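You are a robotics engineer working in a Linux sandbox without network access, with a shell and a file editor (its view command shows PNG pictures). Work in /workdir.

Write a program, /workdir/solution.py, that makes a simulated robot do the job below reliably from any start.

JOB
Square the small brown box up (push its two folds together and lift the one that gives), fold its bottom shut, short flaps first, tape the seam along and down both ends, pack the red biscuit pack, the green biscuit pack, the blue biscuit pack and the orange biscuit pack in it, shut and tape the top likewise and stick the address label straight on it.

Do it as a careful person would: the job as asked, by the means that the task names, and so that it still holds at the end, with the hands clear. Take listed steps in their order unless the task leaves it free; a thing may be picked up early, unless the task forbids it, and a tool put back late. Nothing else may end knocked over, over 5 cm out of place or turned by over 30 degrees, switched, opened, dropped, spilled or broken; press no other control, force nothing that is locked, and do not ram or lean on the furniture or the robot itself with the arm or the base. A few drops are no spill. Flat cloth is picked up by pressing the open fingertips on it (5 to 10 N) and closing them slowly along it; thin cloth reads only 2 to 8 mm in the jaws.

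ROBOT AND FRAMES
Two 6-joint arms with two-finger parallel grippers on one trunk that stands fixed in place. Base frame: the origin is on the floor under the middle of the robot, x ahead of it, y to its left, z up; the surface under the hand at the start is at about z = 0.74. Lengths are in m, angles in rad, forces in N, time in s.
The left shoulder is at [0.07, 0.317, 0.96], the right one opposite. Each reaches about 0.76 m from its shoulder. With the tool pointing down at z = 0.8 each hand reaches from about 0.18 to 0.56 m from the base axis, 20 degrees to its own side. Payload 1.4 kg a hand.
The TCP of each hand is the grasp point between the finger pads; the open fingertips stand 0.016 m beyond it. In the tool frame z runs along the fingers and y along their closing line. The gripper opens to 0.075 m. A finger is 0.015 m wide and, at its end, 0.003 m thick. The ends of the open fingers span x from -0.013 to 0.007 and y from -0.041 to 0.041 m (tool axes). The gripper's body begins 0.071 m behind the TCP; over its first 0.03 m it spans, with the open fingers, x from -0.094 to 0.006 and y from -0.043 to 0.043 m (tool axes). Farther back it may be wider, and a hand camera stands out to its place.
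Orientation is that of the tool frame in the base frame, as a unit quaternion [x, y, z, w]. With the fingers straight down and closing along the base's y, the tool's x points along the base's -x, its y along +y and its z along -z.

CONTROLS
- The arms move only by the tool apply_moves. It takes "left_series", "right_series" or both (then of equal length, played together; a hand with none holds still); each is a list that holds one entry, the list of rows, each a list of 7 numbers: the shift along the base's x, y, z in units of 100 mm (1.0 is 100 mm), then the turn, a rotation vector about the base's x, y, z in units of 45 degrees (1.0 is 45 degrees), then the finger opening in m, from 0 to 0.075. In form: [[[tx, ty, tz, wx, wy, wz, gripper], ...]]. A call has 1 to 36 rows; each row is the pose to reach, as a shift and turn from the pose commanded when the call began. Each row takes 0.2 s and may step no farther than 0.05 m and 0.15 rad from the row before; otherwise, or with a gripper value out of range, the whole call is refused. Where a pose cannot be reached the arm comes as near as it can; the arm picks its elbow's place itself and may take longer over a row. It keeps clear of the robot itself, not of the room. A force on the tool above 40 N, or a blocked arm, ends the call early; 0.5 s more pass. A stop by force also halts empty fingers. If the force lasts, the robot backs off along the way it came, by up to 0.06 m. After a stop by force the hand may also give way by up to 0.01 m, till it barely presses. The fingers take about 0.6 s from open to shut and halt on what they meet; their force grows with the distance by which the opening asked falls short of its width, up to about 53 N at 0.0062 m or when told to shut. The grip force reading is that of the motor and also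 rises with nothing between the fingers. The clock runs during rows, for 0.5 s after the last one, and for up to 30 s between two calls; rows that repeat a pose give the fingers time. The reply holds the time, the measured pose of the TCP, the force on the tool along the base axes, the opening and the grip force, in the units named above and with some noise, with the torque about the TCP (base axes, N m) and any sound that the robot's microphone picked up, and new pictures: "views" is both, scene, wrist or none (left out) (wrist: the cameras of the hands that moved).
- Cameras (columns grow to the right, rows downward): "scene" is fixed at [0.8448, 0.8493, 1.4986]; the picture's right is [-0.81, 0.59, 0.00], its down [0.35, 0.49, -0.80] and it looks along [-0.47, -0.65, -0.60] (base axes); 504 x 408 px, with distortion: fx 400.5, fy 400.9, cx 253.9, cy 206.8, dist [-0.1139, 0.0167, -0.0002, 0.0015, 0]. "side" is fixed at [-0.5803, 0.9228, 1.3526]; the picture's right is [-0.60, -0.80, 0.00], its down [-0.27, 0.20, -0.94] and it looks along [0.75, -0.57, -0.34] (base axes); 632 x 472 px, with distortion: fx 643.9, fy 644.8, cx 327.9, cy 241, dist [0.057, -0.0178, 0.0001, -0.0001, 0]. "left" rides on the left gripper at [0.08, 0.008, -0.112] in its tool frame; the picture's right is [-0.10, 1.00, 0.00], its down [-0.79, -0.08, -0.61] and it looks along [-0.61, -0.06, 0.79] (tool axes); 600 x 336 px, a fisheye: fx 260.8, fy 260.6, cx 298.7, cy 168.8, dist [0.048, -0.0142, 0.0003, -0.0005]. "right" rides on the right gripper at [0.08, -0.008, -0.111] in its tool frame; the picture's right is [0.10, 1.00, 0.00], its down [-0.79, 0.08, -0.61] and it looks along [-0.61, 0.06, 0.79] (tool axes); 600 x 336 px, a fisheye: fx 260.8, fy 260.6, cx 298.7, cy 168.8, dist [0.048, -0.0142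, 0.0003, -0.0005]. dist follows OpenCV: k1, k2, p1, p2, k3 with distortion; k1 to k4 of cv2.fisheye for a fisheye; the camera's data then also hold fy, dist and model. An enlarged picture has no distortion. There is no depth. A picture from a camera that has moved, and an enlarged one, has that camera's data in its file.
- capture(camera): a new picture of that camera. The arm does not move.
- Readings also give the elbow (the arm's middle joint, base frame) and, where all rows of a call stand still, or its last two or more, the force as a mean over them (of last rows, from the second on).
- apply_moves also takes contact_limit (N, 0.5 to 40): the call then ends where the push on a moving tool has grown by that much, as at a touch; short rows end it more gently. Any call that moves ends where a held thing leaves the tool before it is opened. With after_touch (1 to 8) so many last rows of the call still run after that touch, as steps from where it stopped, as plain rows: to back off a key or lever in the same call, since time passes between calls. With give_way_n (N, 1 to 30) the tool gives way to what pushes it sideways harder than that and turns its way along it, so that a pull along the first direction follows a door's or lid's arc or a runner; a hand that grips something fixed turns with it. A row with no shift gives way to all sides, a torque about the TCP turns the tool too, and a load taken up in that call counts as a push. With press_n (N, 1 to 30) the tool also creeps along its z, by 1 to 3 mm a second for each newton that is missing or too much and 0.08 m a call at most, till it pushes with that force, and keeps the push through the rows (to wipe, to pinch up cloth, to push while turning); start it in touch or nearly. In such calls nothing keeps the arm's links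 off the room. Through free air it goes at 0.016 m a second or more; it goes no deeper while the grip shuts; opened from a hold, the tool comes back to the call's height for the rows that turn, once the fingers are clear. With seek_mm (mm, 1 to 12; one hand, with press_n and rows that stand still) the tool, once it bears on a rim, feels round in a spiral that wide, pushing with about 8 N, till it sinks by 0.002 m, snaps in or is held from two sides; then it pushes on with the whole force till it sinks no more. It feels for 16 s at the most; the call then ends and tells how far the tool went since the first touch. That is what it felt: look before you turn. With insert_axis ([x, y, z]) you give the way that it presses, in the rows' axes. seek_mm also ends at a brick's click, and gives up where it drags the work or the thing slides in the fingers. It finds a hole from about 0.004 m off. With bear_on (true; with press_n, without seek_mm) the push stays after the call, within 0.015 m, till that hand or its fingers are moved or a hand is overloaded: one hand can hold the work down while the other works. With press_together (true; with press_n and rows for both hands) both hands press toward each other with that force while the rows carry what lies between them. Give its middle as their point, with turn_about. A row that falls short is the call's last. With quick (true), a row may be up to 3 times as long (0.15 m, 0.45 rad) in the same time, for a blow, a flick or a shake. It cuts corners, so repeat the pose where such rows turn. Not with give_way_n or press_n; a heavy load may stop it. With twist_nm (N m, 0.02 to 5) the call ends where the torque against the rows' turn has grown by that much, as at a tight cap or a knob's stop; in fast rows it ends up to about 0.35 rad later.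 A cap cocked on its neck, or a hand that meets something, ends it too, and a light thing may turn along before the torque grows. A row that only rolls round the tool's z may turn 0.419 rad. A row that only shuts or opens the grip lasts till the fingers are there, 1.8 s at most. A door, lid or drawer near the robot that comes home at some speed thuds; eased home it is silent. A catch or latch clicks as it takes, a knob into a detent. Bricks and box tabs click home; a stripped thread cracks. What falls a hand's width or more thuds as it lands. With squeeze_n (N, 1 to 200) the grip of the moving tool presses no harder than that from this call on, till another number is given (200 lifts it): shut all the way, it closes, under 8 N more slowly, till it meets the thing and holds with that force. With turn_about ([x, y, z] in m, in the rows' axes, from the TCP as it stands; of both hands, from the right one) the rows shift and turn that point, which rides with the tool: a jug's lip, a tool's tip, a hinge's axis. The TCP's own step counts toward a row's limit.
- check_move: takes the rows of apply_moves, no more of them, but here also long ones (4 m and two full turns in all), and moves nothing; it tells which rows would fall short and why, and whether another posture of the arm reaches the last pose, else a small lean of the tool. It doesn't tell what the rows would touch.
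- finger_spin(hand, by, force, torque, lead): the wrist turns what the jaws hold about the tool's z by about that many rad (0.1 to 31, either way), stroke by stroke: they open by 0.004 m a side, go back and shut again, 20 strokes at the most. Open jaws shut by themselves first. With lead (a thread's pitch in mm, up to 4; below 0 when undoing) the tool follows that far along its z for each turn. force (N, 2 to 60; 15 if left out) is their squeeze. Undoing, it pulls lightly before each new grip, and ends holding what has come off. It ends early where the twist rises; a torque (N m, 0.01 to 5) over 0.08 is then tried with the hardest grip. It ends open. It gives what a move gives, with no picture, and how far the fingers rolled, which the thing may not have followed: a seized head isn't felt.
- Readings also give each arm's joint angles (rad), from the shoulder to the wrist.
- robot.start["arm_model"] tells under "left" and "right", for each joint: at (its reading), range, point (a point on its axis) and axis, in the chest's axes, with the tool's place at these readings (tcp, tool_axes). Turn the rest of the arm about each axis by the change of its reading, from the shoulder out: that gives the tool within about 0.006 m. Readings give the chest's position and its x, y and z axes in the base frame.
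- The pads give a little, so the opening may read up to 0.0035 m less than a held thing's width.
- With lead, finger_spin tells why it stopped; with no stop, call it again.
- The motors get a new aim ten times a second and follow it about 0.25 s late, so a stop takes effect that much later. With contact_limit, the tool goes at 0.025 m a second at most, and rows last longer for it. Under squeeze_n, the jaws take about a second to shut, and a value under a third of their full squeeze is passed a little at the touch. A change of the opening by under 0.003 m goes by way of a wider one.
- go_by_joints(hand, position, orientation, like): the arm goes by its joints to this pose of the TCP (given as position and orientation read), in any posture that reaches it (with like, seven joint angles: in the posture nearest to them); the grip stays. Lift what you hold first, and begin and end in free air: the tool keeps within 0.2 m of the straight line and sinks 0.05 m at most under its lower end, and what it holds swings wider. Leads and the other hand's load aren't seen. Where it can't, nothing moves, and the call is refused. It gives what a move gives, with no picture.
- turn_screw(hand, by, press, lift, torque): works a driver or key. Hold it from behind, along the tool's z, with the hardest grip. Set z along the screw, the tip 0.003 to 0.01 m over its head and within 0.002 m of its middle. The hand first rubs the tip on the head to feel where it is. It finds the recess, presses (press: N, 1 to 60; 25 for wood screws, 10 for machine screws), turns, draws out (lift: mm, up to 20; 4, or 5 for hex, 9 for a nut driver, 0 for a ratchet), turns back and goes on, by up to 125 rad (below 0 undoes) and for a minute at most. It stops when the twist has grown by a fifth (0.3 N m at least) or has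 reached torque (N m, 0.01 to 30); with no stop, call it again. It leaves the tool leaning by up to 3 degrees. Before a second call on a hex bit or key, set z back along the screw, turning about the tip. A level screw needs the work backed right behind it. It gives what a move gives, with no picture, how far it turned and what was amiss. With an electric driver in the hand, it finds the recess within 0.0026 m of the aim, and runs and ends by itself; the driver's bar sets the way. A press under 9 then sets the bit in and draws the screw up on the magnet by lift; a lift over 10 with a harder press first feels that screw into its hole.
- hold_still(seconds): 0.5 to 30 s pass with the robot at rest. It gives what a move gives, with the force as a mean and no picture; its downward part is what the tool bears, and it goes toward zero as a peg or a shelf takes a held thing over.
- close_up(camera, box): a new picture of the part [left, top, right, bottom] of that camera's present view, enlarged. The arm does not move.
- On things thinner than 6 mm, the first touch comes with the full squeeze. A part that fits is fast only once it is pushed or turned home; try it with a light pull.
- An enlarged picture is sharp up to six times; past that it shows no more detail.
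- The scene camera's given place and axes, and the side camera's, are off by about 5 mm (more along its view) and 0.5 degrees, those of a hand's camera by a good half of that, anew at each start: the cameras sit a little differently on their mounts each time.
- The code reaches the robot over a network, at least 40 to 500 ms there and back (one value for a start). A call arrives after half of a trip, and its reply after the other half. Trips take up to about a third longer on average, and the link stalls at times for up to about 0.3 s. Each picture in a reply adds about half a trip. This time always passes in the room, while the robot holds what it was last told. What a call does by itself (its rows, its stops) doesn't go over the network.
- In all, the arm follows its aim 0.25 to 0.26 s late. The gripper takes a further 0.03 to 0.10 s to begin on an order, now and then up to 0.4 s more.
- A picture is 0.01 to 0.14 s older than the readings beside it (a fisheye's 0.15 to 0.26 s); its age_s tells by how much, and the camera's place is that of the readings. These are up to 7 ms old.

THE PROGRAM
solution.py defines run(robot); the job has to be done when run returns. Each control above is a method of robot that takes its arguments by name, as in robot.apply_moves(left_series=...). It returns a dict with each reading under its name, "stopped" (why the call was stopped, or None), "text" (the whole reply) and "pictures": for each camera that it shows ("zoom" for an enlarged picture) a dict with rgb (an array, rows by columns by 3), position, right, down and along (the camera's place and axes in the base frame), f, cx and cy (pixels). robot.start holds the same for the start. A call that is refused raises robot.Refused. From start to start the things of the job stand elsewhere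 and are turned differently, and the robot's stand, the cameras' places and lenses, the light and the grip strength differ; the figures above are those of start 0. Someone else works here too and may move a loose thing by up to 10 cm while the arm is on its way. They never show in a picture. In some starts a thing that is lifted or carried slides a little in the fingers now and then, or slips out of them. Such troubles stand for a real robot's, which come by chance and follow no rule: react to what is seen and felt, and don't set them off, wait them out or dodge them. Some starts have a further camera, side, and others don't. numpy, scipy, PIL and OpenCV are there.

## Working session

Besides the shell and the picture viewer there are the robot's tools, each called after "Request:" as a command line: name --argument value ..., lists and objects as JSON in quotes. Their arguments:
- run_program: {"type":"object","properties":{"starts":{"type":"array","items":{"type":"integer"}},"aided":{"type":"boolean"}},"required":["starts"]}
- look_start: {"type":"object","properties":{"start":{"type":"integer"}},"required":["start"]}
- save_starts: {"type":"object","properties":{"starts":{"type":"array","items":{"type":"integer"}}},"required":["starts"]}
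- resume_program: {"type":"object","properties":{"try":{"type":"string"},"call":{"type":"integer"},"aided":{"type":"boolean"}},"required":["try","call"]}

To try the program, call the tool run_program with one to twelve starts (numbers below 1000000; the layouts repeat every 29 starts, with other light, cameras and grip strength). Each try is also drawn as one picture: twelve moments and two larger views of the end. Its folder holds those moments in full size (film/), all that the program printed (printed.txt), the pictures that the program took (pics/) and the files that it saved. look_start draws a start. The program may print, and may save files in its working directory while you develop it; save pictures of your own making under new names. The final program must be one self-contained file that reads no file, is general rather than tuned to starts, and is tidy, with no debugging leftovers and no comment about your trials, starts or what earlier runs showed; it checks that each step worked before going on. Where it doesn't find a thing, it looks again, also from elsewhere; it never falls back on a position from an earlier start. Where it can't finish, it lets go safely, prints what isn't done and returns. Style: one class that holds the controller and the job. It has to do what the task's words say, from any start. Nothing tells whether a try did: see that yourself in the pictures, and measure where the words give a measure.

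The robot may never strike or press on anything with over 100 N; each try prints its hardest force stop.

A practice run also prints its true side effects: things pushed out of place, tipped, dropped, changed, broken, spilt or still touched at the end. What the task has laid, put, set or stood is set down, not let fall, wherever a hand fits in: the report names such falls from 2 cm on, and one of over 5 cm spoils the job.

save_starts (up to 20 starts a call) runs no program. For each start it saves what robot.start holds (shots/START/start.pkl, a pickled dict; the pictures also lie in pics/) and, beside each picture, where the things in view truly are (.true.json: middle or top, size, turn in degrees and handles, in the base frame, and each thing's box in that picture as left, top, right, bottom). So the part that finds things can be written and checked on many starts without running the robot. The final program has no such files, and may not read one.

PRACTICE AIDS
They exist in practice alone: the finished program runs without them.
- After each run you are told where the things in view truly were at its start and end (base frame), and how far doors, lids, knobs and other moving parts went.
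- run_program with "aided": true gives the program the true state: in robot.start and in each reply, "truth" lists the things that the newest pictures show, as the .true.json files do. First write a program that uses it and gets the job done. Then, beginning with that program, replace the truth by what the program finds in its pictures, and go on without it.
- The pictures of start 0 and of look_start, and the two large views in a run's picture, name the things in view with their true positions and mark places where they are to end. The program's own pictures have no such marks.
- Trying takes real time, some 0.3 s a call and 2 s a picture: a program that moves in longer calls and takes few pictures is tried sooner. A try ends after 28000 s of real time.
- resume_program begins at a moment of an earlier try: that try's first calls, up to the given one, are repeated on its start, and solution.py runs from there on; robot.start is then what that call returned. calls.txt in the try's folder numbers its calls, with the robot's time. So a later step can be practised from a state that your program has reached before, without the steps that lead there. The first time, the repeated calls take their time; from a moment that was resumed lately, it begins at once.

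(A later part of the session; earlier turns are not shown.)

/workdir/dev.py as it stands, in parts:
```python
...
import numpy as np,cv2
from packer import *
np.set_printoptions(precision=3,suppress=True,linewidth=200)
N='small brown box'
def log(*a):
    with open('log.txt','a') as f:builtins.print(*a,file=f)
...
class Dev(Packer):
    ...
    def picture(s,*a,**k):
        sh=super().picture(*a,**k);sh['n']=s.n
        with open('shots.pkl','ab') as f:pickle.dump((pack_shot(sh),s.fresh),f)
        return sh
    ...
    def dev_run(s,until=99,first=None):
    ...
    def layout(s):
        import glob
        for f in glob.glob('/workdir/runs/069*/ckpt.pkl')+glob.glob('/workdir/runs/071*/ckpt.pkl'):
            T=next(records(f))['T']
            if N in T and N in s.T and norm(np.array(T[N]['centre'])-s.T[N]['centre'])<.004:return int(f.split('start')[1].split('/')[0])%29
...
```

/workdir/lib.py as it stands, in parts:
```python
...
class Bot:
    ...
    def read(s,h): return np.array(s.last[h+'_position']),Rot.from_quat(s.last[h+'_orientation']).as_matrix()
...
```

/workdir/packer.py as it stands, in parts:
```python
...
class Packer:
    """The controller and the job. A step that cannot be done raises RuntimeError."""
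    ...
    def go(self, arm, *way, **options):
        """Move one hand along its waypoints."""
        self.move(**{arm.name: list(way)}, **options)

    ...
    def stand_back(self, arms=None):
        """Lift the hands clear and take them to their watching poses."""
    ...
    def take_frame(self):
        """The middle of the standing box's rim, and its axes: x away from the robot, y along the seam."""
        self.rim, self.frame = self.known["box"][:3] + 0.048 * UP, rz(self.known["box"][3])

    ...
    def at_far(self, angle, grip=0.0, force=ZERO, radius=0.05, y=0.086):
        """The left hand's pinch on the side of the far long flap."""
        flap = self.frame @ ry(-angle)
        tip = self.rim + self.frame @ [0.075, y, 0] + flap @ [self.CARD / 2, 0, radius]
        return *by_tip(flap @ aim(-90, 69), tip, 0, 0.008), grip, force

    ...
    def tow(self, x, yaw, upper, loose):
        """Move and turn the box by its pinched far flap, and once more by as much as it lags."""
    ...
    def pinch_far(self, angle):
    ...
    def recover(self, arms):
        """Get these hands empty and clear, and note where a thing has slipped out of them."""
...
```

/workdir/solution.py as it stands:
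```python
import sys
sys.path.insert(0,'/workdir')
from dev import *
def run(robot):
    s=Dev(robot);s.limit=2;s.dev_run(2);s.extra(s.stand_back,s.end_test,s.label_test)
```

```bash
cd /workdir && cat src/80_pack.py src/90_run.py
```

```text
    # ------------------------------------------------------------------ packing

    def end_grasp(self, name, side):
        """The grasp by one end, with which the hand stays in the middle of the box."""
        height = self.shapes[name][0][1][2] / 2 - 0.001
        return (np.array([0, -0.041, height]), aim(-90, -6)) if side > 0 else (np.array([0, 0.039, height]), aim(-90, 3))

    def on_end(self, name):
        return self.shapes[name][0][1][2] > 0.09

    def suits(self, name, p, axes, opening=0.072, gap=0.001, margin=0.1):
        """Whether the left hand reaches this pose at a pack, with room round it."""
        q, inside = self.inverse(self.left, p, axes)
        return inside > margin and q[2] > 0.5 + margin and self.room(self.body(self.left, q, opening), name) > gap

    def pick_grasp(self, name, side):
        """Choose a grasp that is within reach and has room. Gives the opening and whether it is by that end, or None."""
        left, (middle, frame) = self.left, self.placed(name)
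        slanted = [by_tip(ry(lean) @ aim(-90, tilt), np.array([0, 0.0007 * tilt, 0.003]))
                   for lean, tilt in sorted(product(range(-20, 21, 5), range(-40, 41, 10)),
                                            key=lambda pair: 4 * abs(pair[0]) + abs(pair[1]))]
        ends = [self.end_grasp(name, end) for end in (side, -side) if not self.on_end(name)]
        for spare, gap in ((0.022, 0.001), (0.012, -0.003)):
            opening = self.shapes[name][0][1][0] + spare
            for i, left.grasp in enumerate(ends[:1] + slanted + ends[1:]):
                for turn in (0, 180):
                    if self.suits(name, *self.carrying(left, middle, frame @ rz(turn)), opening, gap):
                        self.things[name] = self.things[name] @ rz(turn)
                        return opening, bool(ends) and i == 0
        return None

    def grab_pack(self, name, side):
        """Take a pack from the table or out of the box. Gives whether it is held by its end."""
        left, in_box = self.left, norm((self.known[name][:3] - self.rim) * FLAT) < 0.14

        def choice():
            chosen = self.pick_grasp(name, side)
            if not chosen:
                raise RuntimeError(f"the {name} pack is out of reach")
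            return chosen

        def above(height):
            opening = choice()[0]
            p, axes = self.carrying(left, *self.placed(name))
            self.swing(left, *self.easy(left, p + height * UP, axes), opening, arch=0.25)

        for height in (0.19, 0.1) if in_box else (0.11, 0.05):
            self.come_to(name, ("left",), lambda: above(height))
        by_end = choice()[1]
        self.close_on(left, name, 0.033, 0.06, 25)
        self.grasped(left, name, 0.9)
        p, axes = left.aim[:2]
        self.go(left, (p + 0.04 * UP,), self.easy(left, p + (0.2 if in_box else 0.08) * UP, axes))
        return by_end

    def bring_near(self, name, side):
        """Set the held pack down where the arm reaches its end; one that stood on end is left leaning, to tip over."""
        left, (board, board_axes), (start, frame) = self.left, self.placed("pack board"), self.carried(self.left)
        margins = {"box": 0.13, "pack board": 0.06, **{other: 0.085 for other in self.PACKS if other != name}}
        spots = np.array(list(product(np.arange(self.known["tape board"][0] - 0.14, 0.5, 0.01),
                                      np.arange(0.22, 0.6, 0.01), [0.74 + self.shapes[name][0][1][2] / 2])))
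        spots[:, 2] += 0.008 * (np.abs((spots - board) @ board_axes)[:, :2] < [0.1, 0.14]).all(1)
        free = np.min([norm((self.outline(self.solids(other, self.known))[0] - spots[:, None])[..., :2]).min(1) - margin
                       for other, margin in margins.items()], 0)
        end = SimpleNamespace(grasp=self.end_grasp(name, side))
        for spot in spots[np.argsort(norm(spots - start) - 10 * np.minimum(free, 0.02))[:200]]:
            for yaw, lean in product(heading(frame[:, 0]) + np.array([0, -30, 30, -60, 60]),
                                     (45, -45) if self.on_end(name) else (0,)):
                axes = rz(yaw) @ rx(lean)
                place = spot + 0.03 * np.sign(lean) * rz(yaw)[:, 1]
                if self.suits(name, *self.carrying(left, place, axes)) and any(
                        self.suits(name, *self.carrying(end, spot, rz(yaw + turn)), gap=0.008, margin=0.25)
                        for turn in (0, 180)):
                    self.go(left, self.easy(left, *self.carrying(left, place * FLAT + start[2] * UP, rz(yaw))),
                            *[self.carrying(left, place + height * UP, axes) for height in (0.02, 0)], step=0.015)
                    self.let_go(left, 0.068)
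                    self.go(left, self.easy(left, left.aim[0] + 0.1 * UP, left.aim[1]))
                    self.expect(name, spot, yaw)
                    return self.seek_pack(name) if lean else None
        raise RuntimeError(f"there is no spot to take the {name} pack anew")

    def packed(self, name):
        """Whether all of the pack lies in the box, under its flaps. Its place in there is noted."""
        points = (self.outline(self.solids(name, self.known))[0] - self.rim) @ self.frame
        inside = bool((np.abs(points[:, :2]) < [0.085, 0.12]).all() and points[:, 2].max() < -0.008)
        self.contents[name] = points[:None if inside else 0] + self.rim[2] * UP
        return inside

    def stays_packed(self, name):
        """After a mishap: a pack that lies in the box is taken out once and set down anew, if the fingers fit in."""
        self.review(self.STATES["upright"])
        self.seek_pack(name)
        self.retaken += [name] * self.packed(name)
        return self.packed(name) and (self.retaken.count(name) > 1 or not self.pick_grasp(name, 1))

    def seek_pack(self, name):
        """Find a pack after a mishap: flat, on its side, on end or leaning, on the table or in the box."""
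        def guess(size, floor, lean):
            self.shapes[name] = [((0, 0, 0), size)]
            self.expect(name, near * FLAT + (floor + size[2] / 2) * UP,
                        spread=(0.008, 0.008, 0.0008 * lean, 3, lean, lean))

        near, flat = self.known[name][:3], self.SHAPES[name][0][1]
        guesses = [partial(guess, *state) for state in ((flat, 0.745, 6), ((0.038, 0.098, 0.05), 0.745, 6),
                                                        ((0.05, 0.038, 0.098), 0.745, 6), (flat, 0.77, 18))]
        over = np.array([min(near[0], 0.45), near[1], 0.97])
        for view in ((over, aim(-60, 0)), (self.rim * FLAT + [0, 0.01, 0.97], aim(-90, 0)), self.watch(self.left)):
            self.swing(self.left, *self.easy(self.left, *view), 0.072, arch=0.25)
            if self.choose(self.shots((*self.fixed, "left", "right"), near * FLAT + 0.77 * UP, 0.25),
                           name, guesses, 0.2, 90) is not None:
                return
        raise RuntimeError(f"cannot find the {name} pack")

    def pack(self, name, far, side):
        """Set a pack in the box, in the far or near row, at the left (1) or right (-1) end."""
        left, lean = self.left, -15 if far else 3
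        x, y, y_in = 0.035 if far else -0.021, 0.056 if side > 0 else -0.052, 0.045 if side > 0 else -0.042

        def at(x, y, z, lean=lean):
            return self.easy(left, *self.carrying(left, self.rim * FLAT + self.frame @ [x, y, z], self.frame @ ry(lean)))

        def beside():
            self.take_frame()
            self.swing(left, *at(0, 0.21, 0.97, 0))

        self.tow_back()
        if not self.grab_pack(name, side):
            self.bring_near(name, side)
            if not self.grab_pack(name, side):
                raise RuntimeError(f"cannot take the {name} pack by its end")
        self.go(left, self.easy(left, left.aim[0] * FLAT + 0.98 * UP, left.aim[1]))
        self.come_to("box", ("scene", "right"), beside)
        self.take_frame()
        if not self.check_grasp(left, name, ("left",)):
            raise RuntimeError(f"the {name} pack has shifted in the hand")
        width, length, height = self.shapes[name][0][1]
        others = np.vstack([ZERO, *(points for other, points in self.contents.items() if other != name)])
        below = (np.abs(others[:, :2] - [x, y]) < [width / 2 - 0.008, length / 2 - 0.008]).all(1)
        floor = others[below, 2].max(initial=0.747)
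        low = floor + 0.002 + height / 2 * cos(lean) + width / 2 * abs(sin(lean))
        self.go(left, at(0, y_in, 0.96, 0), at(0, y_in, 0.92, 0), at(0.4 * x, y_in, 0.85), at(x, y_in, max(0.82, low)),
                at(x, y, max(0.8, low)), step=0.015)
        self.go(left, at(x, y, low), step=0.01, hold=1)
        self.let_go(left, width + 0.009)
        self.go(left, at(x, y - 0.004 * side, low + 0.04), at(0.3 * x, y_in, 0.87, lean / 2), at(0, y_in, 0.95, 0),
                step=0.015)
        place = self.rim * FLAT + self.frame @ [x, y, floor + height / 2]
        self.expect(name, place, heading(self.frame[:, 0]), spread=(0.006, 0.004, 0.003, 4, 3, 3))
        if not self.glance(name, ("scene", "left")):
            self.seek_pack(name)
        if not self.packed(name):
            raise RuntimeError(f"the {name} pack does not lie in the box")

    # ------------------------------------------------------------------ the label

    @staticmethod
    def level(tip, yaw, pitch=28):
        """The right hand on its side, with its fingers over and under a level edge."""
        z, x = rz(yaw) @ ry(pitch) @ EX, -rz(yaw) @ EY
        return tip - 0.016 * z - 0.002 * x, np.column_stack([x, np.cross(z, x), z])

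    def take_label(self):
        """Pinch the label's free end and peel it off the feeder."""
        right = self.right

        def at(ahead, up, pitch=28):
            middle, frame = self.placed("feeder")
            return self.level(middle + frame @ [ahead - 0.047, 0, up - 0.001], self.known["feeder"][3], pitch)

        self.swing(self.left, np.array([0.31, 0.42, 1.0]), aim(-50, 25))
        self.swing(right, *at(-0.04, 0.07), 0.034)
        self.come_to("feeder", ("right",), lambda: self.go(right, at(-0.04, 0.03), at(-0.03, 0.005)))
        self.go(right, at(-0.012, 0), at(0, 0), step=0.008, hold=1)
        # The lower finger bends the end up to the fingers' slant before they shut.
        self.go(right, (*at(0.003, 0.008), 0.012), step=0.002, hold=1, squeeze_n=20)
        with suppress(RuntimeError):  # the first touch on thin paper can trip the force stop
            self.go(right, (*at(0.004, 0.011), 0), hold=4)
        self.go(right, at(0.004, 0.016), step=0.005, hold=2)
        if self.width(right) > 0.002:
            self.go(right, at(0, 0), (None, None, 0.034), hold=2)
            raise RuntimeError("the fingers met the feeder")
        self.go(right, at(0.005, 0.05), at(0.015, 0.09), step=0.008)
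        self.go(right, at(0.015, 0.15, 15), step=0.012)

    def stick_label(self):
        """Set the label's free end on the box and lower the rest, along the seam and beside it."""
        right = self.right

        def at(angle, up=0.0, back=0.0):
            ahead = -self.frame[:, 1]
            end = self.rim + self.frame @ [-0.028, -0.057, self.CARD]
            tip = end + 0.102 * (sin(angle) * UP - cos(angle) * ahead) + up * UP - back * ahead
            return self.level(tip, heading(ahead))

        def above():
            self.take_frame()
            self.swing(right, *at(41, 0.04), turn=4.6, step=0.025)

        self.come_to("box", ("scene", "left"), above)
        self.take_frame()
        self.go(right, at(41, 0.02), at(41), *[at(angle) for angle in (30, 20, 10, 2)], step=0.006)
        self.go(right, (*at(2, 0.005), 0.01), hold=2)
        self.go(right, at(2, 0.006, 0.015), at(2, 0.008, 0.04), step=0.005)
        self.go(right, at(2, 0.06, 0.05))

    def is_labelled(self):
        self.expect("label", self.rim + self.frame @ [-0.028, 0, 0.003], heading(self.frame[:, 1]),
                    spread=(0.008, 0.008, 0.002, 4, 1, 1))
        return self.glance("label", radius=0.04)

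    def label(self):
        self.take_label()
        self.stick_label()
        if not self.is_labelled():
            raise RuntimeError("the label is not on the box")

    def press_label(self):
        """Press the label on with the fingertips, and take the hands away."""
        right, (middle, frame) = self.right, self.placed("label")
        axes = rz(heading(-self.frame[:, 1])) @ aim(0, 12)
        for along in (-0.04, 0, 0.04):
            p = by_tip(axes, middle + along * frame[:, 0])[0]
            self.go(right, (p + 0.02 * UP, axes, 0.04))
            self.go(right, (p,), (p, None, None, -5 * UP), step=0.008, hold=2)
            self.go(right, (p + 0.02 * UP, None, None, ZERO))
        self.stand_back()
        if abs(wrap(heading(frame[:, 0]) - heading(self.frame[:, 1]))) > 8:
            print("Not done: the label is on the box, but not straight.")

    # ------------------------------------------------------------------ the job

    def recover(self, arms):
        """Get these hands empty and clear, and note where a thing has slipped out of them."""
        self.call("hold_still", seconds=0.6)
        lost = [arm for arm in arms if arm.load and self.width(arm) < 0.01]
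        for arm in lost:
            self.expect(arm.holds, self.carried(arm)[0])
            arm.load, arm.lever = None, ZERO
        if self.right.load:
            self.stow_gun()
        self.stand_back(arms)
        if any(arm is self.right for arm in lost):
            self.seek_gun()
        if self.left.load:
            self.bring_near(self.left.holds, 1)

    def attempt(self, step, done=None, arms=None):
        """Do a step. After a mishap recover, look whether it is done all the same, and try again."""
        for tries in range(4):
            try:
                if tries:
                    self.recover(arms or self.arms)
                    if done and done():
                        return
                return step()
            except (RuntimeError, self.robot.Refused) as trouble:
                self.report(trouble)
        raise RuntimeError("giving up after four tries")

    def report(self, trouble):
        print("Trouble:", trouble)

    def tasks(self):
        """What is to be done, the step that does it, and the look that tells whether a second try is needed."""
        def shut(part):
            return [(f"fold the short {part} flaps", self.fold_shorts, self.review_flaps),
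                    (f"shut and tape the {part}", self.seal, self.is_sealed)]

        return [("find the things", self.calibrate),
                ("square the box up", self.square, partial(self.has_become, "flat", "tube")),
                ("stand it on end", self.stand_up, partial(self.has_become, "tube", "standing")),
                ("lay the tape gun ready", self.turn_gun),
                *shut("bottom"),
                ("lay the box down", self.lay_down, partial(self.has_become, "shut", "lying")),
                ("set it upright", self.set_upright, partial(self.has_become, "lying", "upright")),
                *[(f"pack the {place[0]} pack", partial(self.pack, *place), partial(self.stays_packed, place[0]))
                  for place in zip(self.PACKS, (True, True, False, False), (1, -1, 1, -1))],
                *shut("top"),
                ("put the tape gun back", self.return_gun),
                ("turn the box for the label", partial(self.turn_box, 85, 0.06), self.review_flaps),
                ("stick the label on", self.label, self.is_labelled),
                ("press the label on", self.press_label)]

    def run(self):
        tasks = self.tasks()
        try:
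            while tasks:
                self.attempt(*tasks[0][1:])
                tasks.pop(0)
        except RuntimeError:
            print("Not done:", "; ".join(task[0] for task in tasks))
            with suppress(RuntimeError, self.robot.Refused):
                self.recover(self.arms)
            with suppress(RuntimeError, self.robot.Refused):
                if self.gun_home:
                    self.return_gun()
                self.stand_back()


def run(robot):
    Packer(robot).run()
```

```bash
cd /workdir && cat src/60_flaps.py; cat full.sh build.sh
```

```text
    # ------------------------------------------------------------------ shutting the flaps

    def take_frame(self):
        """The middle of the standing box's rim, and its axes: x away from the robot, y along the seam."""
        self.rim, self.frame = self.known["box"][:3] + 0.048 * UP, rz(self.known["box"][3])

    def at_short(self, arm, angle, force=0.0):
        """A fingertip on the outside of a short flap."""
        out = arm.side * self.frame[:, 1]
        along, normal = UP * cos(angle) - out * sin(angle), out * cos(angle) + UP * sin(angle)
        axes = self.frame @ inward(arm, np.interp(angle, [0, 90, 140], [50, 25, 5]), 8 * (arm.side < 0))
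        tip = self.rim - self.CARD * UP + 0.11 * out - 0.025 * self.frame[:, 0] + 0.045 * along + 0.006 * normal
        return *by_tip(axes, tip), 0, -force * normal

    def at_far(self, angle, grip=0.0, force=ZERO, radius=0.05, y=0.086):
        """The left hand's pinch on the side of the far long flap."""
        flap = self.frame @ ry(-angle)
        tip = self.rim + self.frame @ [0.075, y, 0] + flap @ [self.CARD / 2, 0, radius]
        return *by_tip(flap @ aim(-90, 69), tip, 0, 0.008), grip, force

    def at_near(self, angle, force=0.0, up=0.0):
        """The right fingertips on the outside of the near long flap."""
        flap = self.frame @ ry(angle)
        tip = self.rim + self.frame @ [-0.075, 0, up] + flap @ [-self.CARD - 0.002 * cos(angle), 0, 0.06]
        return *by_tip(self.frame @ aim(30, np.interp(angle, [0, 90], [60, 50])), tip), 0, force * flap[:, 0]

    def astride(self, angle, force=0.0, up=0.0, y=0.04, tilt=55):
        """The open left hand with one finger on the far long flap and, once that is flat, one on the near."""
        flap = self.frame @ ry(-angle)
        tip = self.rim + self.frame @ [0.0765, y, up] + flap @ [self.CARD, 0, 0.055]
        return *by_tip(self.frame @ aim(-90, tilt), tip, 0.024), 0.045, -force * flap[:, 0]

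    def see_flaps(self, upper, loose, wide=False, at=None, yaw=None, doubt=1.0):
        """Look at the standing box, whose upper flaps should be at these angles."""
        if at is None:
            at, yaw = self.rim, heading(self.frame[:, 0])
        self.expect_box(at, yaw, 0, self.known["box"][6] / 2, upper, self.lower, loose, doubt)
        found = self.see("box") if wide else self.glance("box")
        self.take_frame()
        return found

    def fold_shorts(self):
        """Fold both short flaps well past flat, so that they spring back less."""
        def ready():
            self.take_frame()
            self.both(lambda arm: (*self.easy(arm, self.at_short(arm, -25)[0] + 0.06 * UP, self.at_short(arm, -25)[1]), 0))

        self.lower, self.taped = 90 if self.known["box"][2] < 0.82 else 0, False
        self.come_to("box", ("scene", "left", "right"), ready)
        if self.tow_back():
            self.come_to("box", ("scene", "left", "right"), ready)
        self.take_frame()
        over = 130 if self.lower else 135
        self.both(lambda arm: self.at_short(arm, -25))
        if any(norm(self.pose(arm)[0] - arm.aim[0]) > 0.035 for arm in self.arms):
            raise RuntimeError("a hand does not get behind its short flap")
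        self.both(lambda arm: [self.at_short(arm, angle, 1.5) for angle in np.linspace(-25, over, 15)], step=0.008, hold=2)
        self.both(lambda arm: [self.at_short(arm, angle) for angle in np.linspace(over, 60, 8)], step=0.008)
        side = self.frame[:, 1]
        self.move((self.left.aim[0] + 0.08 * UP + 0.07 * side, self.frame @ inward(self.left, 50, 20)),
                  (self.right.aim[0] + 0.08 * UP - 0.02 * side, self.frame @ inward(self.right, 45, 15)))
        self.see_flaps((0, 67, 0, 67), (3, 8, 3, 8), True)
        if min(self.known["box"][[8, 10]]) < 45:
            raise RuntimeError("the short flaps do not stay folded")

    def tow(self, x, yaw, upper, loose):
        """Move and turn the box by its pinched far flap, and once more by as much as it lags."""
        goal = end = np.array([x, self.spot[1] - 0.01, yaw])
        start = np.array([*self.rim[:2], heading(self.frame[:, 0])])
        for _ in range(2):
            way = []
            for x, y, yaw in np.linspace(start, end, 5):
                self.rim, self.frame = np.array([x, y, self.rim[2]]), rz(yaw)
                way.append(self.at_far(upper[0]))
            self.go(self.left, *way, step=0.012, turn=3.4)
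            self.see_flaps(upper, loose)
            lag = goal - [*self.rim[:2], heading(self.frame[:, 0])]
            if lag[2] < 3.5:
                return
            start, end = end, end + np.clip(lag, [-0.015, -0.015, 0], [0.015, 0.015, 10])

    def tow_back(self):
        """Tow the open box back if it stands far from its spot. Gives whether it did."""
        self.take_frame()
        if norm((self.rim - self.spot) * FLAT) < 0.065 and abs(wrap(self.known["box"][3])) < 15:
            return False
        upper = self.known["box"][7:11]
        self.stand_back()
        self.pinch_far(upper[0])
        self.tow(0.41, 0, upper, [3] * 4)
        self.go(self.left, *[self.at_far(upper[0], 0.045)] * 3, self.at_far(upper[0], 0.045, radius=0.07, y=0.145),
                step=0.01)
        self.stand_back()
        self.see_flaps(upper, [4] * 4, True)
        return True

    def review_flaps(self):
        """Look for the standing box anew, with its upper flaps anywhere."""
        self.review(*[dict(upper=upper, lower=self.lower, loose=[8] * 4) for upper in (
            (0, 0, 0, 0), (0, 30, 0, 30), (0, 62, 0, 62), (30, 80, 0, 80), (30, 86, 50, 86), (50, 88, 50, 88), [89] * 4)])

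    def pinch_far(self, angle):
        left = self.left
        self.move([self.at_far(max(angle, 15), 0.045, radius=0.09, y=0.155), self.at_far(angle, 0.045, radius=0.07, y=0.145)],
                  (self.rim + [-0.06, -0.2, 0.12], aim(10, 30)))
        self.go(left, self.at_far(angle, 0.045), step=0.01)
        self.go(left, self.at_far(angle), hold=4, squeeze_n=30)
        if not 0.001 < self.width(left) < 0.008:
            raise RuntimeError("missed the far flap")

    def fold_far(self):
        """Fold the pinched far flap halfway, while the right hand keeps both short flaps down."""
        left, right = self.arms
        self.tow(0.41, 28, (0, 67, 0, 67), (3, 8, 3, 8))
        p, axes = by_tip(self.frame @ aim(-85, -33.5), self.rim + self.frame @ [-0.025, 0.055, 0])
        above = [(p + 0.06 * UP, rot(-6 * self.frame[:, 1]) @ axes, 0, ZERO),
                 (p + 0.11 * UP - 0.01 * self.frame[:, 0], rot(-18 * self.frame[:, 1]) @ axes, 0)]
        self.go(right, *above[::-1])
        self.go(right, (p - 0.006 * UP, axes, 0, -2 * UP), step=0.01)
        self.go(left, *[self.at_far(angle, 0, -3 * UP) for angle in (0, 15, 30, 43)], step=0.008, turn=3.4)
        self.go(right, *above, (self.rim + [-0.02, -0.17, 0.13], aim(60, 50)), step=0.015)

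    def fold_near(self, begun):
        """Push the near flap flat from the angle begun, against the pinched far flap, and let that go."""
        left, right = self.arms
        self.go(left, *[self.at_far(angle, 0, -3 * UP) for angle in (50, 55)], step=0.008, turn=3.4)
        self.tow(0.44, self.taping_yaw, (55, 87, begun, 87), (6, 4, 3, 4))
        away, angles = self.frame[:, 0], [angle for angle in (0, 10, 20, 30, 45, 60, 75, 90) if angle > begun - 10]
        self.go(right, self.at_near(begun - 25, up=0.04), self.at_near(begun - 20), step=0.015)
        self.move([self.at_far(np.interp(angle, [35, 60], [55, 50]), 0, -3 * UP - 5 * cos(angle) * (angle > 0) * away)
                   for angle in angles],
                  [self.at_near(angle, 6 * (angle > 0)) for angle in angles], step=0.008)
        self.go(right, (None, None, None, -9 * UP))
        self.go(left, self.at_far(50), self.at_far(40), *[self.at_far(38, 0.03)] * 3,
                self.at_far(38, 0.03, radius=0.08, y=0.14), step=0.01)

    def flatten_far(self, begun):
        """Push the far flap flat from the angle begun, and take the near one over from the right hand."""
        left, right = self.arms
        self.go(left, self.astride(begun - 7, up=0.05, y=0.1), step=0.012)
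        self.see_flaps((begun, 90, 88, 90), (8, 2, 4, 2))
        if self.known["box"][9] < 78:
            raise RuntimeError("the near flap is not down")
        self.go(left, self.astride(begun - 7, up=0.04), self.astride(begun - 7), step=0.012)
        steps = (36, 1), (48, 2), (60, 3.5), (75, 5), (90, 6), (90, 11)
        self.go(left, *[self.astride(*step) for step in steps if step[0] > begun], step=0.008)
        self.go(right, (right.aim[0] + 0.04 * UP - 0.03 * self.frame[:, 0], None, None, ZERO),
                (self.rim + [-0.02, -0.22, 0.08], aim(60, 45)))

    def fold_longs(self):
        """Fold the long flaps over the short ones, and end with the left hand holding both down."""
        far, _, near, _ = self.known["box"][7:11]
        if near > 40:
            self.turn_box(self.taping_yaw + 3)
            self.swing(self.right, *self.watch(self.right))
        if min(far, near) > 75:
            self.swing(self.left, *self.astride(90, up=0.05, tilt=28)[:3])
        elif near > 40:
            self.go(self.right, (self.rim + [-0.02, -0.17, 0.13], aim(60, 50), 0), self.at_near(near - 20, up=0.04))
            self.go(self.right, self.at_near(near - 15), *[self.at_near(angle, angle / 15) for angle in (60, 75, 90)],
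                    self.at_near(90, 9), step=0.008)
            self.flatten_far(far)
        else:
            self.pinch_far(far)
            if near < 15:
                self.fold_far()
            self.fold_near(0 if near < 15 else near)
            self.flatten_far(32)
        self.go(self.left, self.astride(90, 11, tilt=28), self.astride(90, 20, tilt=28))
        if not self.see_flaps([88] * 4, (4, 2, 4, 2)) or min(self.known["box"][[7, 9]]) < 80:
            raise RuntimeError("the long flaps are not flat")

#!/bin/bash
cat > /workdir/solution.py <<F
import sys
sys.path.insert(0,'/workdir')
from dev import *
def run(robot):
    s=Dev(robot);${2:-pass};s.dev_run(${1:-99})
F
#!/bin/bash
cd /workdir; cat src/*.py > packer.py; python3 -m pyflakes packer.py 2>/dev/null; python3 -c "import packer"
```

```bash
cd /workdir && cat >> dev.py <<'E'
    shoves={}
    def attempt(s,*a,**k):
        if s.stage in s.shoves and len(a)<3:
            dy,yaw,forget=s.shoves[s.stage];s.shoves={};log('  injected shove',dy,yaw)
            try:
                old=s.known['box'].copy();spot=s.spot;s.spot=spot+[0,dy,0];s.take_frame();s.lower=90 if old[2]<.82 else 0;upper=old[7:11]
                s.stand_back();s.pinch_far(upper[0]);s.tow(.41,yaw,upper,[3]*4)
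                s.go(s.left,*[s.at_far(upper[0],.045)]*3,s.at_far(upper[0],.045,radius=.07,y=.145),step=.01);s.stand_back()
                if forget:s.known=dict(s.known,box=old)
            except RuntimeError as e:log('  shove failed',e);s.recover(s.arms)
            s.spot=spot
        super().attempt(*a,**k)
        if s.stage in(5,13,15,17) and len(a)<3:
            s.take_frame()
            for c in s.fixed:s.picture(c,s.rim,.14)
            log('  pictures',s.n)
    def tow_back(s):
        r=super().tow_back()
        if r:log('  towed back',s.n)
        return r
E
grep -n "attempt(" src/*.py; grep -n "self.spot *=" src/*.py
python3 - <<'E'
p=open('/workdir/packer.py').read();d=open('/workdir/dev.py').read()
p=p[:p.rindex('def run(robot):')]
d=d.replace("sys.path.insert(0,'/workdir')\n","").replace("from packer import *\n","")
open('/workdir/solution.py','w').write(p+d+'''
def run(robot):
    if not robot.start.get('truth'):return Packer(robot).run()
    s=Dev(robot);s.shoves={1:{9:(.08,0,False)},8:{12:(-.07,0,True)},12:{4:(.08,0,True)},16:{10:(.085,10,True)}}.get(s.layout(),{});s.dev_run()
''')
E
python3 -c "import solution"
```

```text
src/70_tape.py:216:        self.attempt(self.fetch_gun, arms=[self.right])
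src/90_run.py:18:    def attempt(self, step, done=None, arms=None):
src/90_run.py:59:                self.attempt(*tasks[0][1:])
src/40_start.py:102:        self.spot = np.array([0.43, max(min(0.03, left - 0.2), right + 0.16), 0])
```

```bash
cd /workdir && sed -i 's/ and len(a)<3:/ and not k:/' dev.py solution.py && grep -n "and not k:" solution.py && python3 -c "import solution"
```

```text
1925:        if s.stage in s.shoves and not k:
1935:        if s.stage in(5,13,15,17) and not k:
```

Request:
run_program --starts '[58,59,66,68,69,70,71,72,74,75,76,91]' --aided true

```text
start 58: the program ran to its end; ended at 1164 s after 652 calls; force stops 0; side effects: none; picture: runs/075_start58/film.png
truly, at the start (base frame, m): small brown box middle [0.543, 0.141, 0.742], turned 178.0 degrees; red biscuit pack middle [0.498, 0.402, 0.767], turned 148.0 degrees; small brown box inside top [0.544, 0.183, 0.818], turned 178.0 degrees; green biscuit pack middle [0.541, 0.487, 0.767], turned 151.0 degrees; blue biscuit pack middle [0.369, 0.468, 0.767], turned 154.0 degrees; orange biscuit pack middle [0.413, 0.553, 0.767], turned 157.0 degrees; address label middle [0.495, -0.437, 0.823], turned -89.0 degrees; small brown box right top flap middle [0.356, 0.063, 0.744], turned to -0.0 degrees (shut 90.0, open 0.0); small brown box back top flap middle [0.391, 0.058, 0.751], turned to 0.0 degrees (shut 90.0, open 0.0); small brown box right wall middle [0.357, 0.145, 0.744], turned to 2.0 degrees (shut 90.0, open 0.0); small brown box back wall middle [0.393, 0.145, 0.751], turned to 178.0 degrees (shut 90.0, open 0.0); small brown box right bottom flap middle [0.36, 0.228, 0.744], turned to -0.0 degrees (shut 90.0, open 0.0); small brown box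 back bottom flap middle [0.395, 0.231, 0.751], turned to 0.0 degrees (shut 90.0, open 0.0); small brown box front top flap middle [0.54, 0.054, 0.742], turned to 0.0 degrees (shut 90.0, open 0.0); pack board middle [0.455, 0.477, 0.744], turned 63.0 degrees; small brown box left top flap middle [0.576, 0.057, 0.748], turned to 0.0 degrees (shut 90.0, open 0.0)
truly, at the end (base frame, m): small brown box middle [0.442, 0.12, 0.79], turned -6.0 degrees; red biscuit pack middle [0.379, 0.089, 0.766], turned 177.0 degrees; small brown box inside top [0.434, 0.043, 0.748], turned -6.0 degrees; green biscuit pack middle [0.489, 0.081, 0.766], turned 171.0 degrees; blue biscuit pack middle [0.378, 0.028, 0.766], turned 173.0 degrees; orange biscuit pack middle [0.481, 0.016, 0.766], turned 175.0 degrees; address label middle [0.437, 0.016, 0.84], turned -96.0 degrees; small brown box left top flap middle [0.362, 0.051, 0.834], turned to 89.9 degrees (shut 90.0, open 0.0); red tape gun middle [0.443, -0.277, 0.777], turned 6.0 degrees; small brown box front top flap middle [0.438, 0.082, 0.838], turned to 90.2 degrees (shut 90.0, open 0.0); small brown box left wall middle [0.324, 0.054, 0.79], turned to 88.8 degrees (shut 90.0, open 0.0); tape board middle [0.448, -0.358, 0.744], turned -89.0 degrees; small brown box back wall middle [0.429, -0.033, 0.79], turned to 91.2 degrees (shut 90.0, open 0.0); small brown box back top flap middle [0.433, 0.005, 0.838], turned to 89.9 degrees (shut 90.0, open 0.0); small brown box left bottom flap middle [0.362, 0.051, 0.745], turned to 89.7 degrees (shut 90.0, open 0.0); small brown box front bottom flap middle [0.438, 0.082, 0.742], turned to 90.0 degrees (shut 90.0, open 0.0)
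truly, parts that move: small brown box right top flap turns from 90 (shut) to 0 (open) degrees: -0 at the start, -0 to 115.3 on the way, 89.9 at the end; small brown box back top flap turns from 90 (shut) to 0 (open) degrees: 0 at the start, -1.2 to 90.3 on the way, 89.9 at the end; small brown box right wall turns from 90 (shut) to 0 (open) degrees: 2 at the start, 2 to 135 on the way, 88.8 at the end; small brown box back wall turns from 90 (shut) to 0 (open) degrees: 178 at the start, 45 to 178 on the way, 91.2 at the end; small brown box right bottom flap turns from 90 (shut) to 0 (open) degrees: -0 at the start, -0 to 117.3 on the way, 89.7 at the end; small brown box back bottom flap turns from 90 (shut) to 0 (open) degrees: 0 at the start, -1.2 to 90.3 on the way, 90 at the end; small brown box front top flap turns from 90 (shut) to 0 (open) degrees: 0 at the start, -2 to 90.3 on the way, 90.2 at the end; small brown box left top flap turns from 90 (shut) to 0 (open) degrees: 0 at the start, 0 to 114.6 on the way, 89.9 at the end

start 59: the program ran to its end; ended at 1146 s after 627 calls; force stops 0; side effects: none; picture: runs/075_start59/film.png
truly, at the start (base frame, m): small brown box middle [0.444, 0.055, 0.742], turned -90.0 degrees; red biscuit pack middle [0.437, 0.325, 0.767], turned 93.0 degrees; small brown box inside top [0.402, 0.055, 0.818], turned -90.0 degrees; green biscuit pack middle [0.532, 0.337, 0.767], turned 96.0 degrees; blue biscuit pack middle [0.418, 0.467, 0.767], turned 99.0 degrees; orange biscuit pack middle [0.513, 0.48, 0.767], turned 102.0 degrees; address label middle [0.5, -0.485, 0.823], turned -90.0 degrees; red tape gun middle [0.454, -0.323, 0.777], turned 5.0 degrees; tape board middle [0.455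, -0.405, 0.744], turned -90.0 degrees; label feeder middle [0.526, -0.485, 0.785], turned -90.0 degrees; small brown box right bottom flap middle [0.362, -0.13, 0.744], turned to -0.0 degrees (shut 90.0, open 0.0); small brown box back bottom flap middle [0.358, -0.095, 0.751], turned to 0.0 degrees (shut 90.0, open 0.0); pack board middle [0.475, 0.402, 0.744], turned 8.0 degrees; small brown box back wall middle [0.445, -0.095, 0.751], turned to 178.0 degrees (shut 90.0, open 0.0); small brown box back top flap middle [0.531, -0.095, 0.751], turned to 0.0 degrees (shut 90.0, open 0.0)
truly, at the end (base frame, m): small brown box middle [0.444, 0.112, 0.79], turned -5.0 degrees; red biscuit pack middle [0.382, 0.081, 0.766], turned 179.0 degrees; small brown box inside top [0.438, 0.036, 0.748], turned -5.0 degrees; green biscuit pack middle [0.491, 0.075, 0.766], turned 171.0 degrees; blue biscuit pack middle [0.379, 0.019, 0.766], turned 174.0 degrees; orange biscuit pack middle [0.485, 0.01, 0.766], turned 176.0 degrees; address label middle [0.442, 0.012, 0.84], turned -95.0 degrees; small brown box left top flap middle [0.364, 0.042, 0.834], turned to 89.9 degrees (shut 90.0, open 0.0); small brown box front top flap middle [0.441, 0.074, 0.838], turned to 90.2 degrees (shut 90.0, open 0.0); red tape gun middle [0.456, -0.331, 0.777], turned 3.0 degrees; small brown box left wall middle [0.326, 0.045, 0.79], turned to 90.3 degrees (shut 90.0, open 0.0); small brown box back wall middle [0.43, -0.041, 0.79], turned to 89.7 degrees (shut 90.0, open 0.0); small brown box back top flap middle [0.433, -0.003, 0.838], turned to 89.8 degrees (shut 90.0, open 0.0); tape board middle [0.455, -0.405, 0.744], turned -90.0 degrees; small brown box left bottom flap middle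 [0.364, 0.042, 0.745], turned to 89.7 degrees (shut 90.0, open 0.0); pack board middle [0.475, 0.402, 0.744], turned 8.0 degrees
truly, parts that move: small brown box right bottom flap turns from 90 (shut) to 0 (open) degrees: -0 at the start, -0 to 116.8 on the way, 89.7 at the end; small brown box back bottom flap turns from 90 (shut) to 0 (open) degrees: 0 at the start, -2.4 to 90.3 on the way, 90 at the end; small brown box back wall turns from 90 (shut) to 0 (open) degrees: 178 at the start, 45 to 178 on the way, 89.7 at the end; small brown box back top flap turns from 90 (shut) to 0 (open) degrees: 0 at the start, -2.1 to 90.3 on the way, 89.8 at the end; small brown box left bottom flap turns from 90 (shut) to 0 (open) degrees: 0 at the start, 0 to 118.8 on the way, 89.7 at the end; small brown box left wall turns from 90 (shut) to 0 (open) degrees: 2 at the start, 2 to 135 on the way, 90.3 at the end; small brown box front bottom flap turns from 90 (shut) to 0 (open) degrees: 0 at the start, -0.5 to 90.3 on the way, 90 at the end; small brown box left top flap turns from 90 (shut) to 0 (open) degrees: 0 at the start, 0 to 115.1 on the way, 89.9 at the end

start 66: the program ran to its end; ended at 732 s after 456 calls; force stops 0; side effects: none; picture: runs/075_start66/film.png
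truly, at the start (base frame, m): small brown box middle [0.526, 0.083, 0.742], turned -96.0 degrees; red biscuit pack middle [0.442, 0.579, 0.767], turned -62.0 degrees; small brown box inside top [0.484, 0.088, 0.818], turned -96.0 degrees; green biscuit pack middle [0.361, 0.528, 0.767], turned -59.0 degrees; blue biscuit pack middle [0.52, 0.458, 0.767], turned -56.0 degrees; orange biscuit pack middle [0.439, 0.406, 0.767], turned -53.0 degrees; address label middle [0.523, -0.432, 0.823], turned -89.0 degrees; tape board middle [0.477, -0.353, 0.744], turned -89.0 degrees; red tape gun middle [0.475, -0.271, 0.777], turned 6.0 degrees; label feeder middle [0.549, -0.432, 0.785], turned -89.0 degrees; pack board middle [0.44, 0.493, 0.744], turned -147.0 degrees; small brown box right bottom flap middle [0.424, -0.092, 0.744], turned to -0.0 degrees (shut 90.0, open 0.0); small brown box back bottom flap middle [0.424, -0.056, 0.751], turned to 0.0 degrees (shut 90.0, open 0.0); small brown box right wall middle [0.506, -0.101, 0.744], turned to 2.0 degrees (shut 90.0, open 0.0); small brown box back wall middle [0.51, -0.066, 0.751], turned to 178.0 degrees (shut 90.0, open 0.0)
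truly, at the end (base frame, m): small brown box middle [0.468, 0.015, 0.79], turned -92.0 degrees; red biscuit pack middle [0.434, 0.074, 0.766], turned -85.0 degrees; small brown box inside top [0.391, 0.018, 0.748], turned -92.0 degrees; green biscuit pack middle [0.431, -0.032, 0.766], turned -96.0 degrees; blue biscuit pack middle [0.372, 0.069, 0.766], turned -93.0 degrees; orange biscuit pack middle [0.439, 0.406, 0.767], turned -53.0 degrees; address label middle [0.523, -0.432, 0.823], turned -89.0 degrees; small brown box left top flap middle [0.395, 0.128, 0.872], turned to 1.4 degrees (shut 90.0, open 0.0); small brown box back top flap middle [0.313, 0.019, 0.876], turned to -1.5 degrees (shut 90.0, open 0.0); small brown box left wall middle [0.395, 0.129, 0.79], turned to 89.5 degrees (shut 90.0, open 0.0); small brown box front top flap middle [0.468, 0.015, 0.876], turned to 0.2 degrees (shut 90.0, open 0.0); small brown box back wall middle [0.314, 0.019, 0.79], turned to 90.5 degrees (shut 90.0, open 0.0); small brown box left bottom flap middle [0.394, 0.091, 0.745], turned to 89.7 degrees (shut 90.0, open 0.0); small brown box back bottom flap middle [0.352, 0.018, 0.742], turned to 90.0 degrees (shut 90.0, open 0.0); small brown box front bottom flap middle [0.43, 0.016, 0.742], turned to 90.0 degrees (shut 90.0, open 0.0); small brown box right top flap middle [0.387, -0.095, 0.872], turned to -0.3 degrees (shut 90.0, open 0.0)
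truly, parts that move: small brown box right bottom flap turns from 90 (shut) to 0 (open) degrees: -0 at the start, -0 to 117.1 on the way, 89.7 at the end; small brown box back bottom flap turns from 90 (shut) to 0 (open) degrees: 0 at the start, -1.5 to 90.3 on the way, 90 at the end; small brown box right wall turns from 90 (shut) to 0 (open) degrees: 2 at the start, 2 to 135 on the way, 89.5 at the end; small brown box back wall turns from 90 (shut) to 0 (open) degrees: 178 at the start, 45 to 178 on the way, 90.5 at the end; small brown box left bottom flap turns from 90 (shut) to 0 (open) degrees: 0 at the start, 0 to 118.4 on the way, 89.7 at the end; small brown box front bottom flap turns from 90 (shut) to 0 (open) degrees: 0 at the start, -0.1 to 90.3 on the way, 90 at the end; small brown box left wall turns from 90 (shut) to 0 (open) degrees: 2 at the start, 2 to 135 on the way, 89.5 at the end; small brown box left top flap turns from 90 (shut) to 0 (open) degrees: 0 at the start, 0 to 4 on the way, 1.4 at the end
FAILED RuntimeError('giving up after four tries')

start 68: the program ran to its end; ended at 1200 s after 624 calls; force stops 1, the hardest at 40 N; side effects: none; picture: runs/075_start68/film.png
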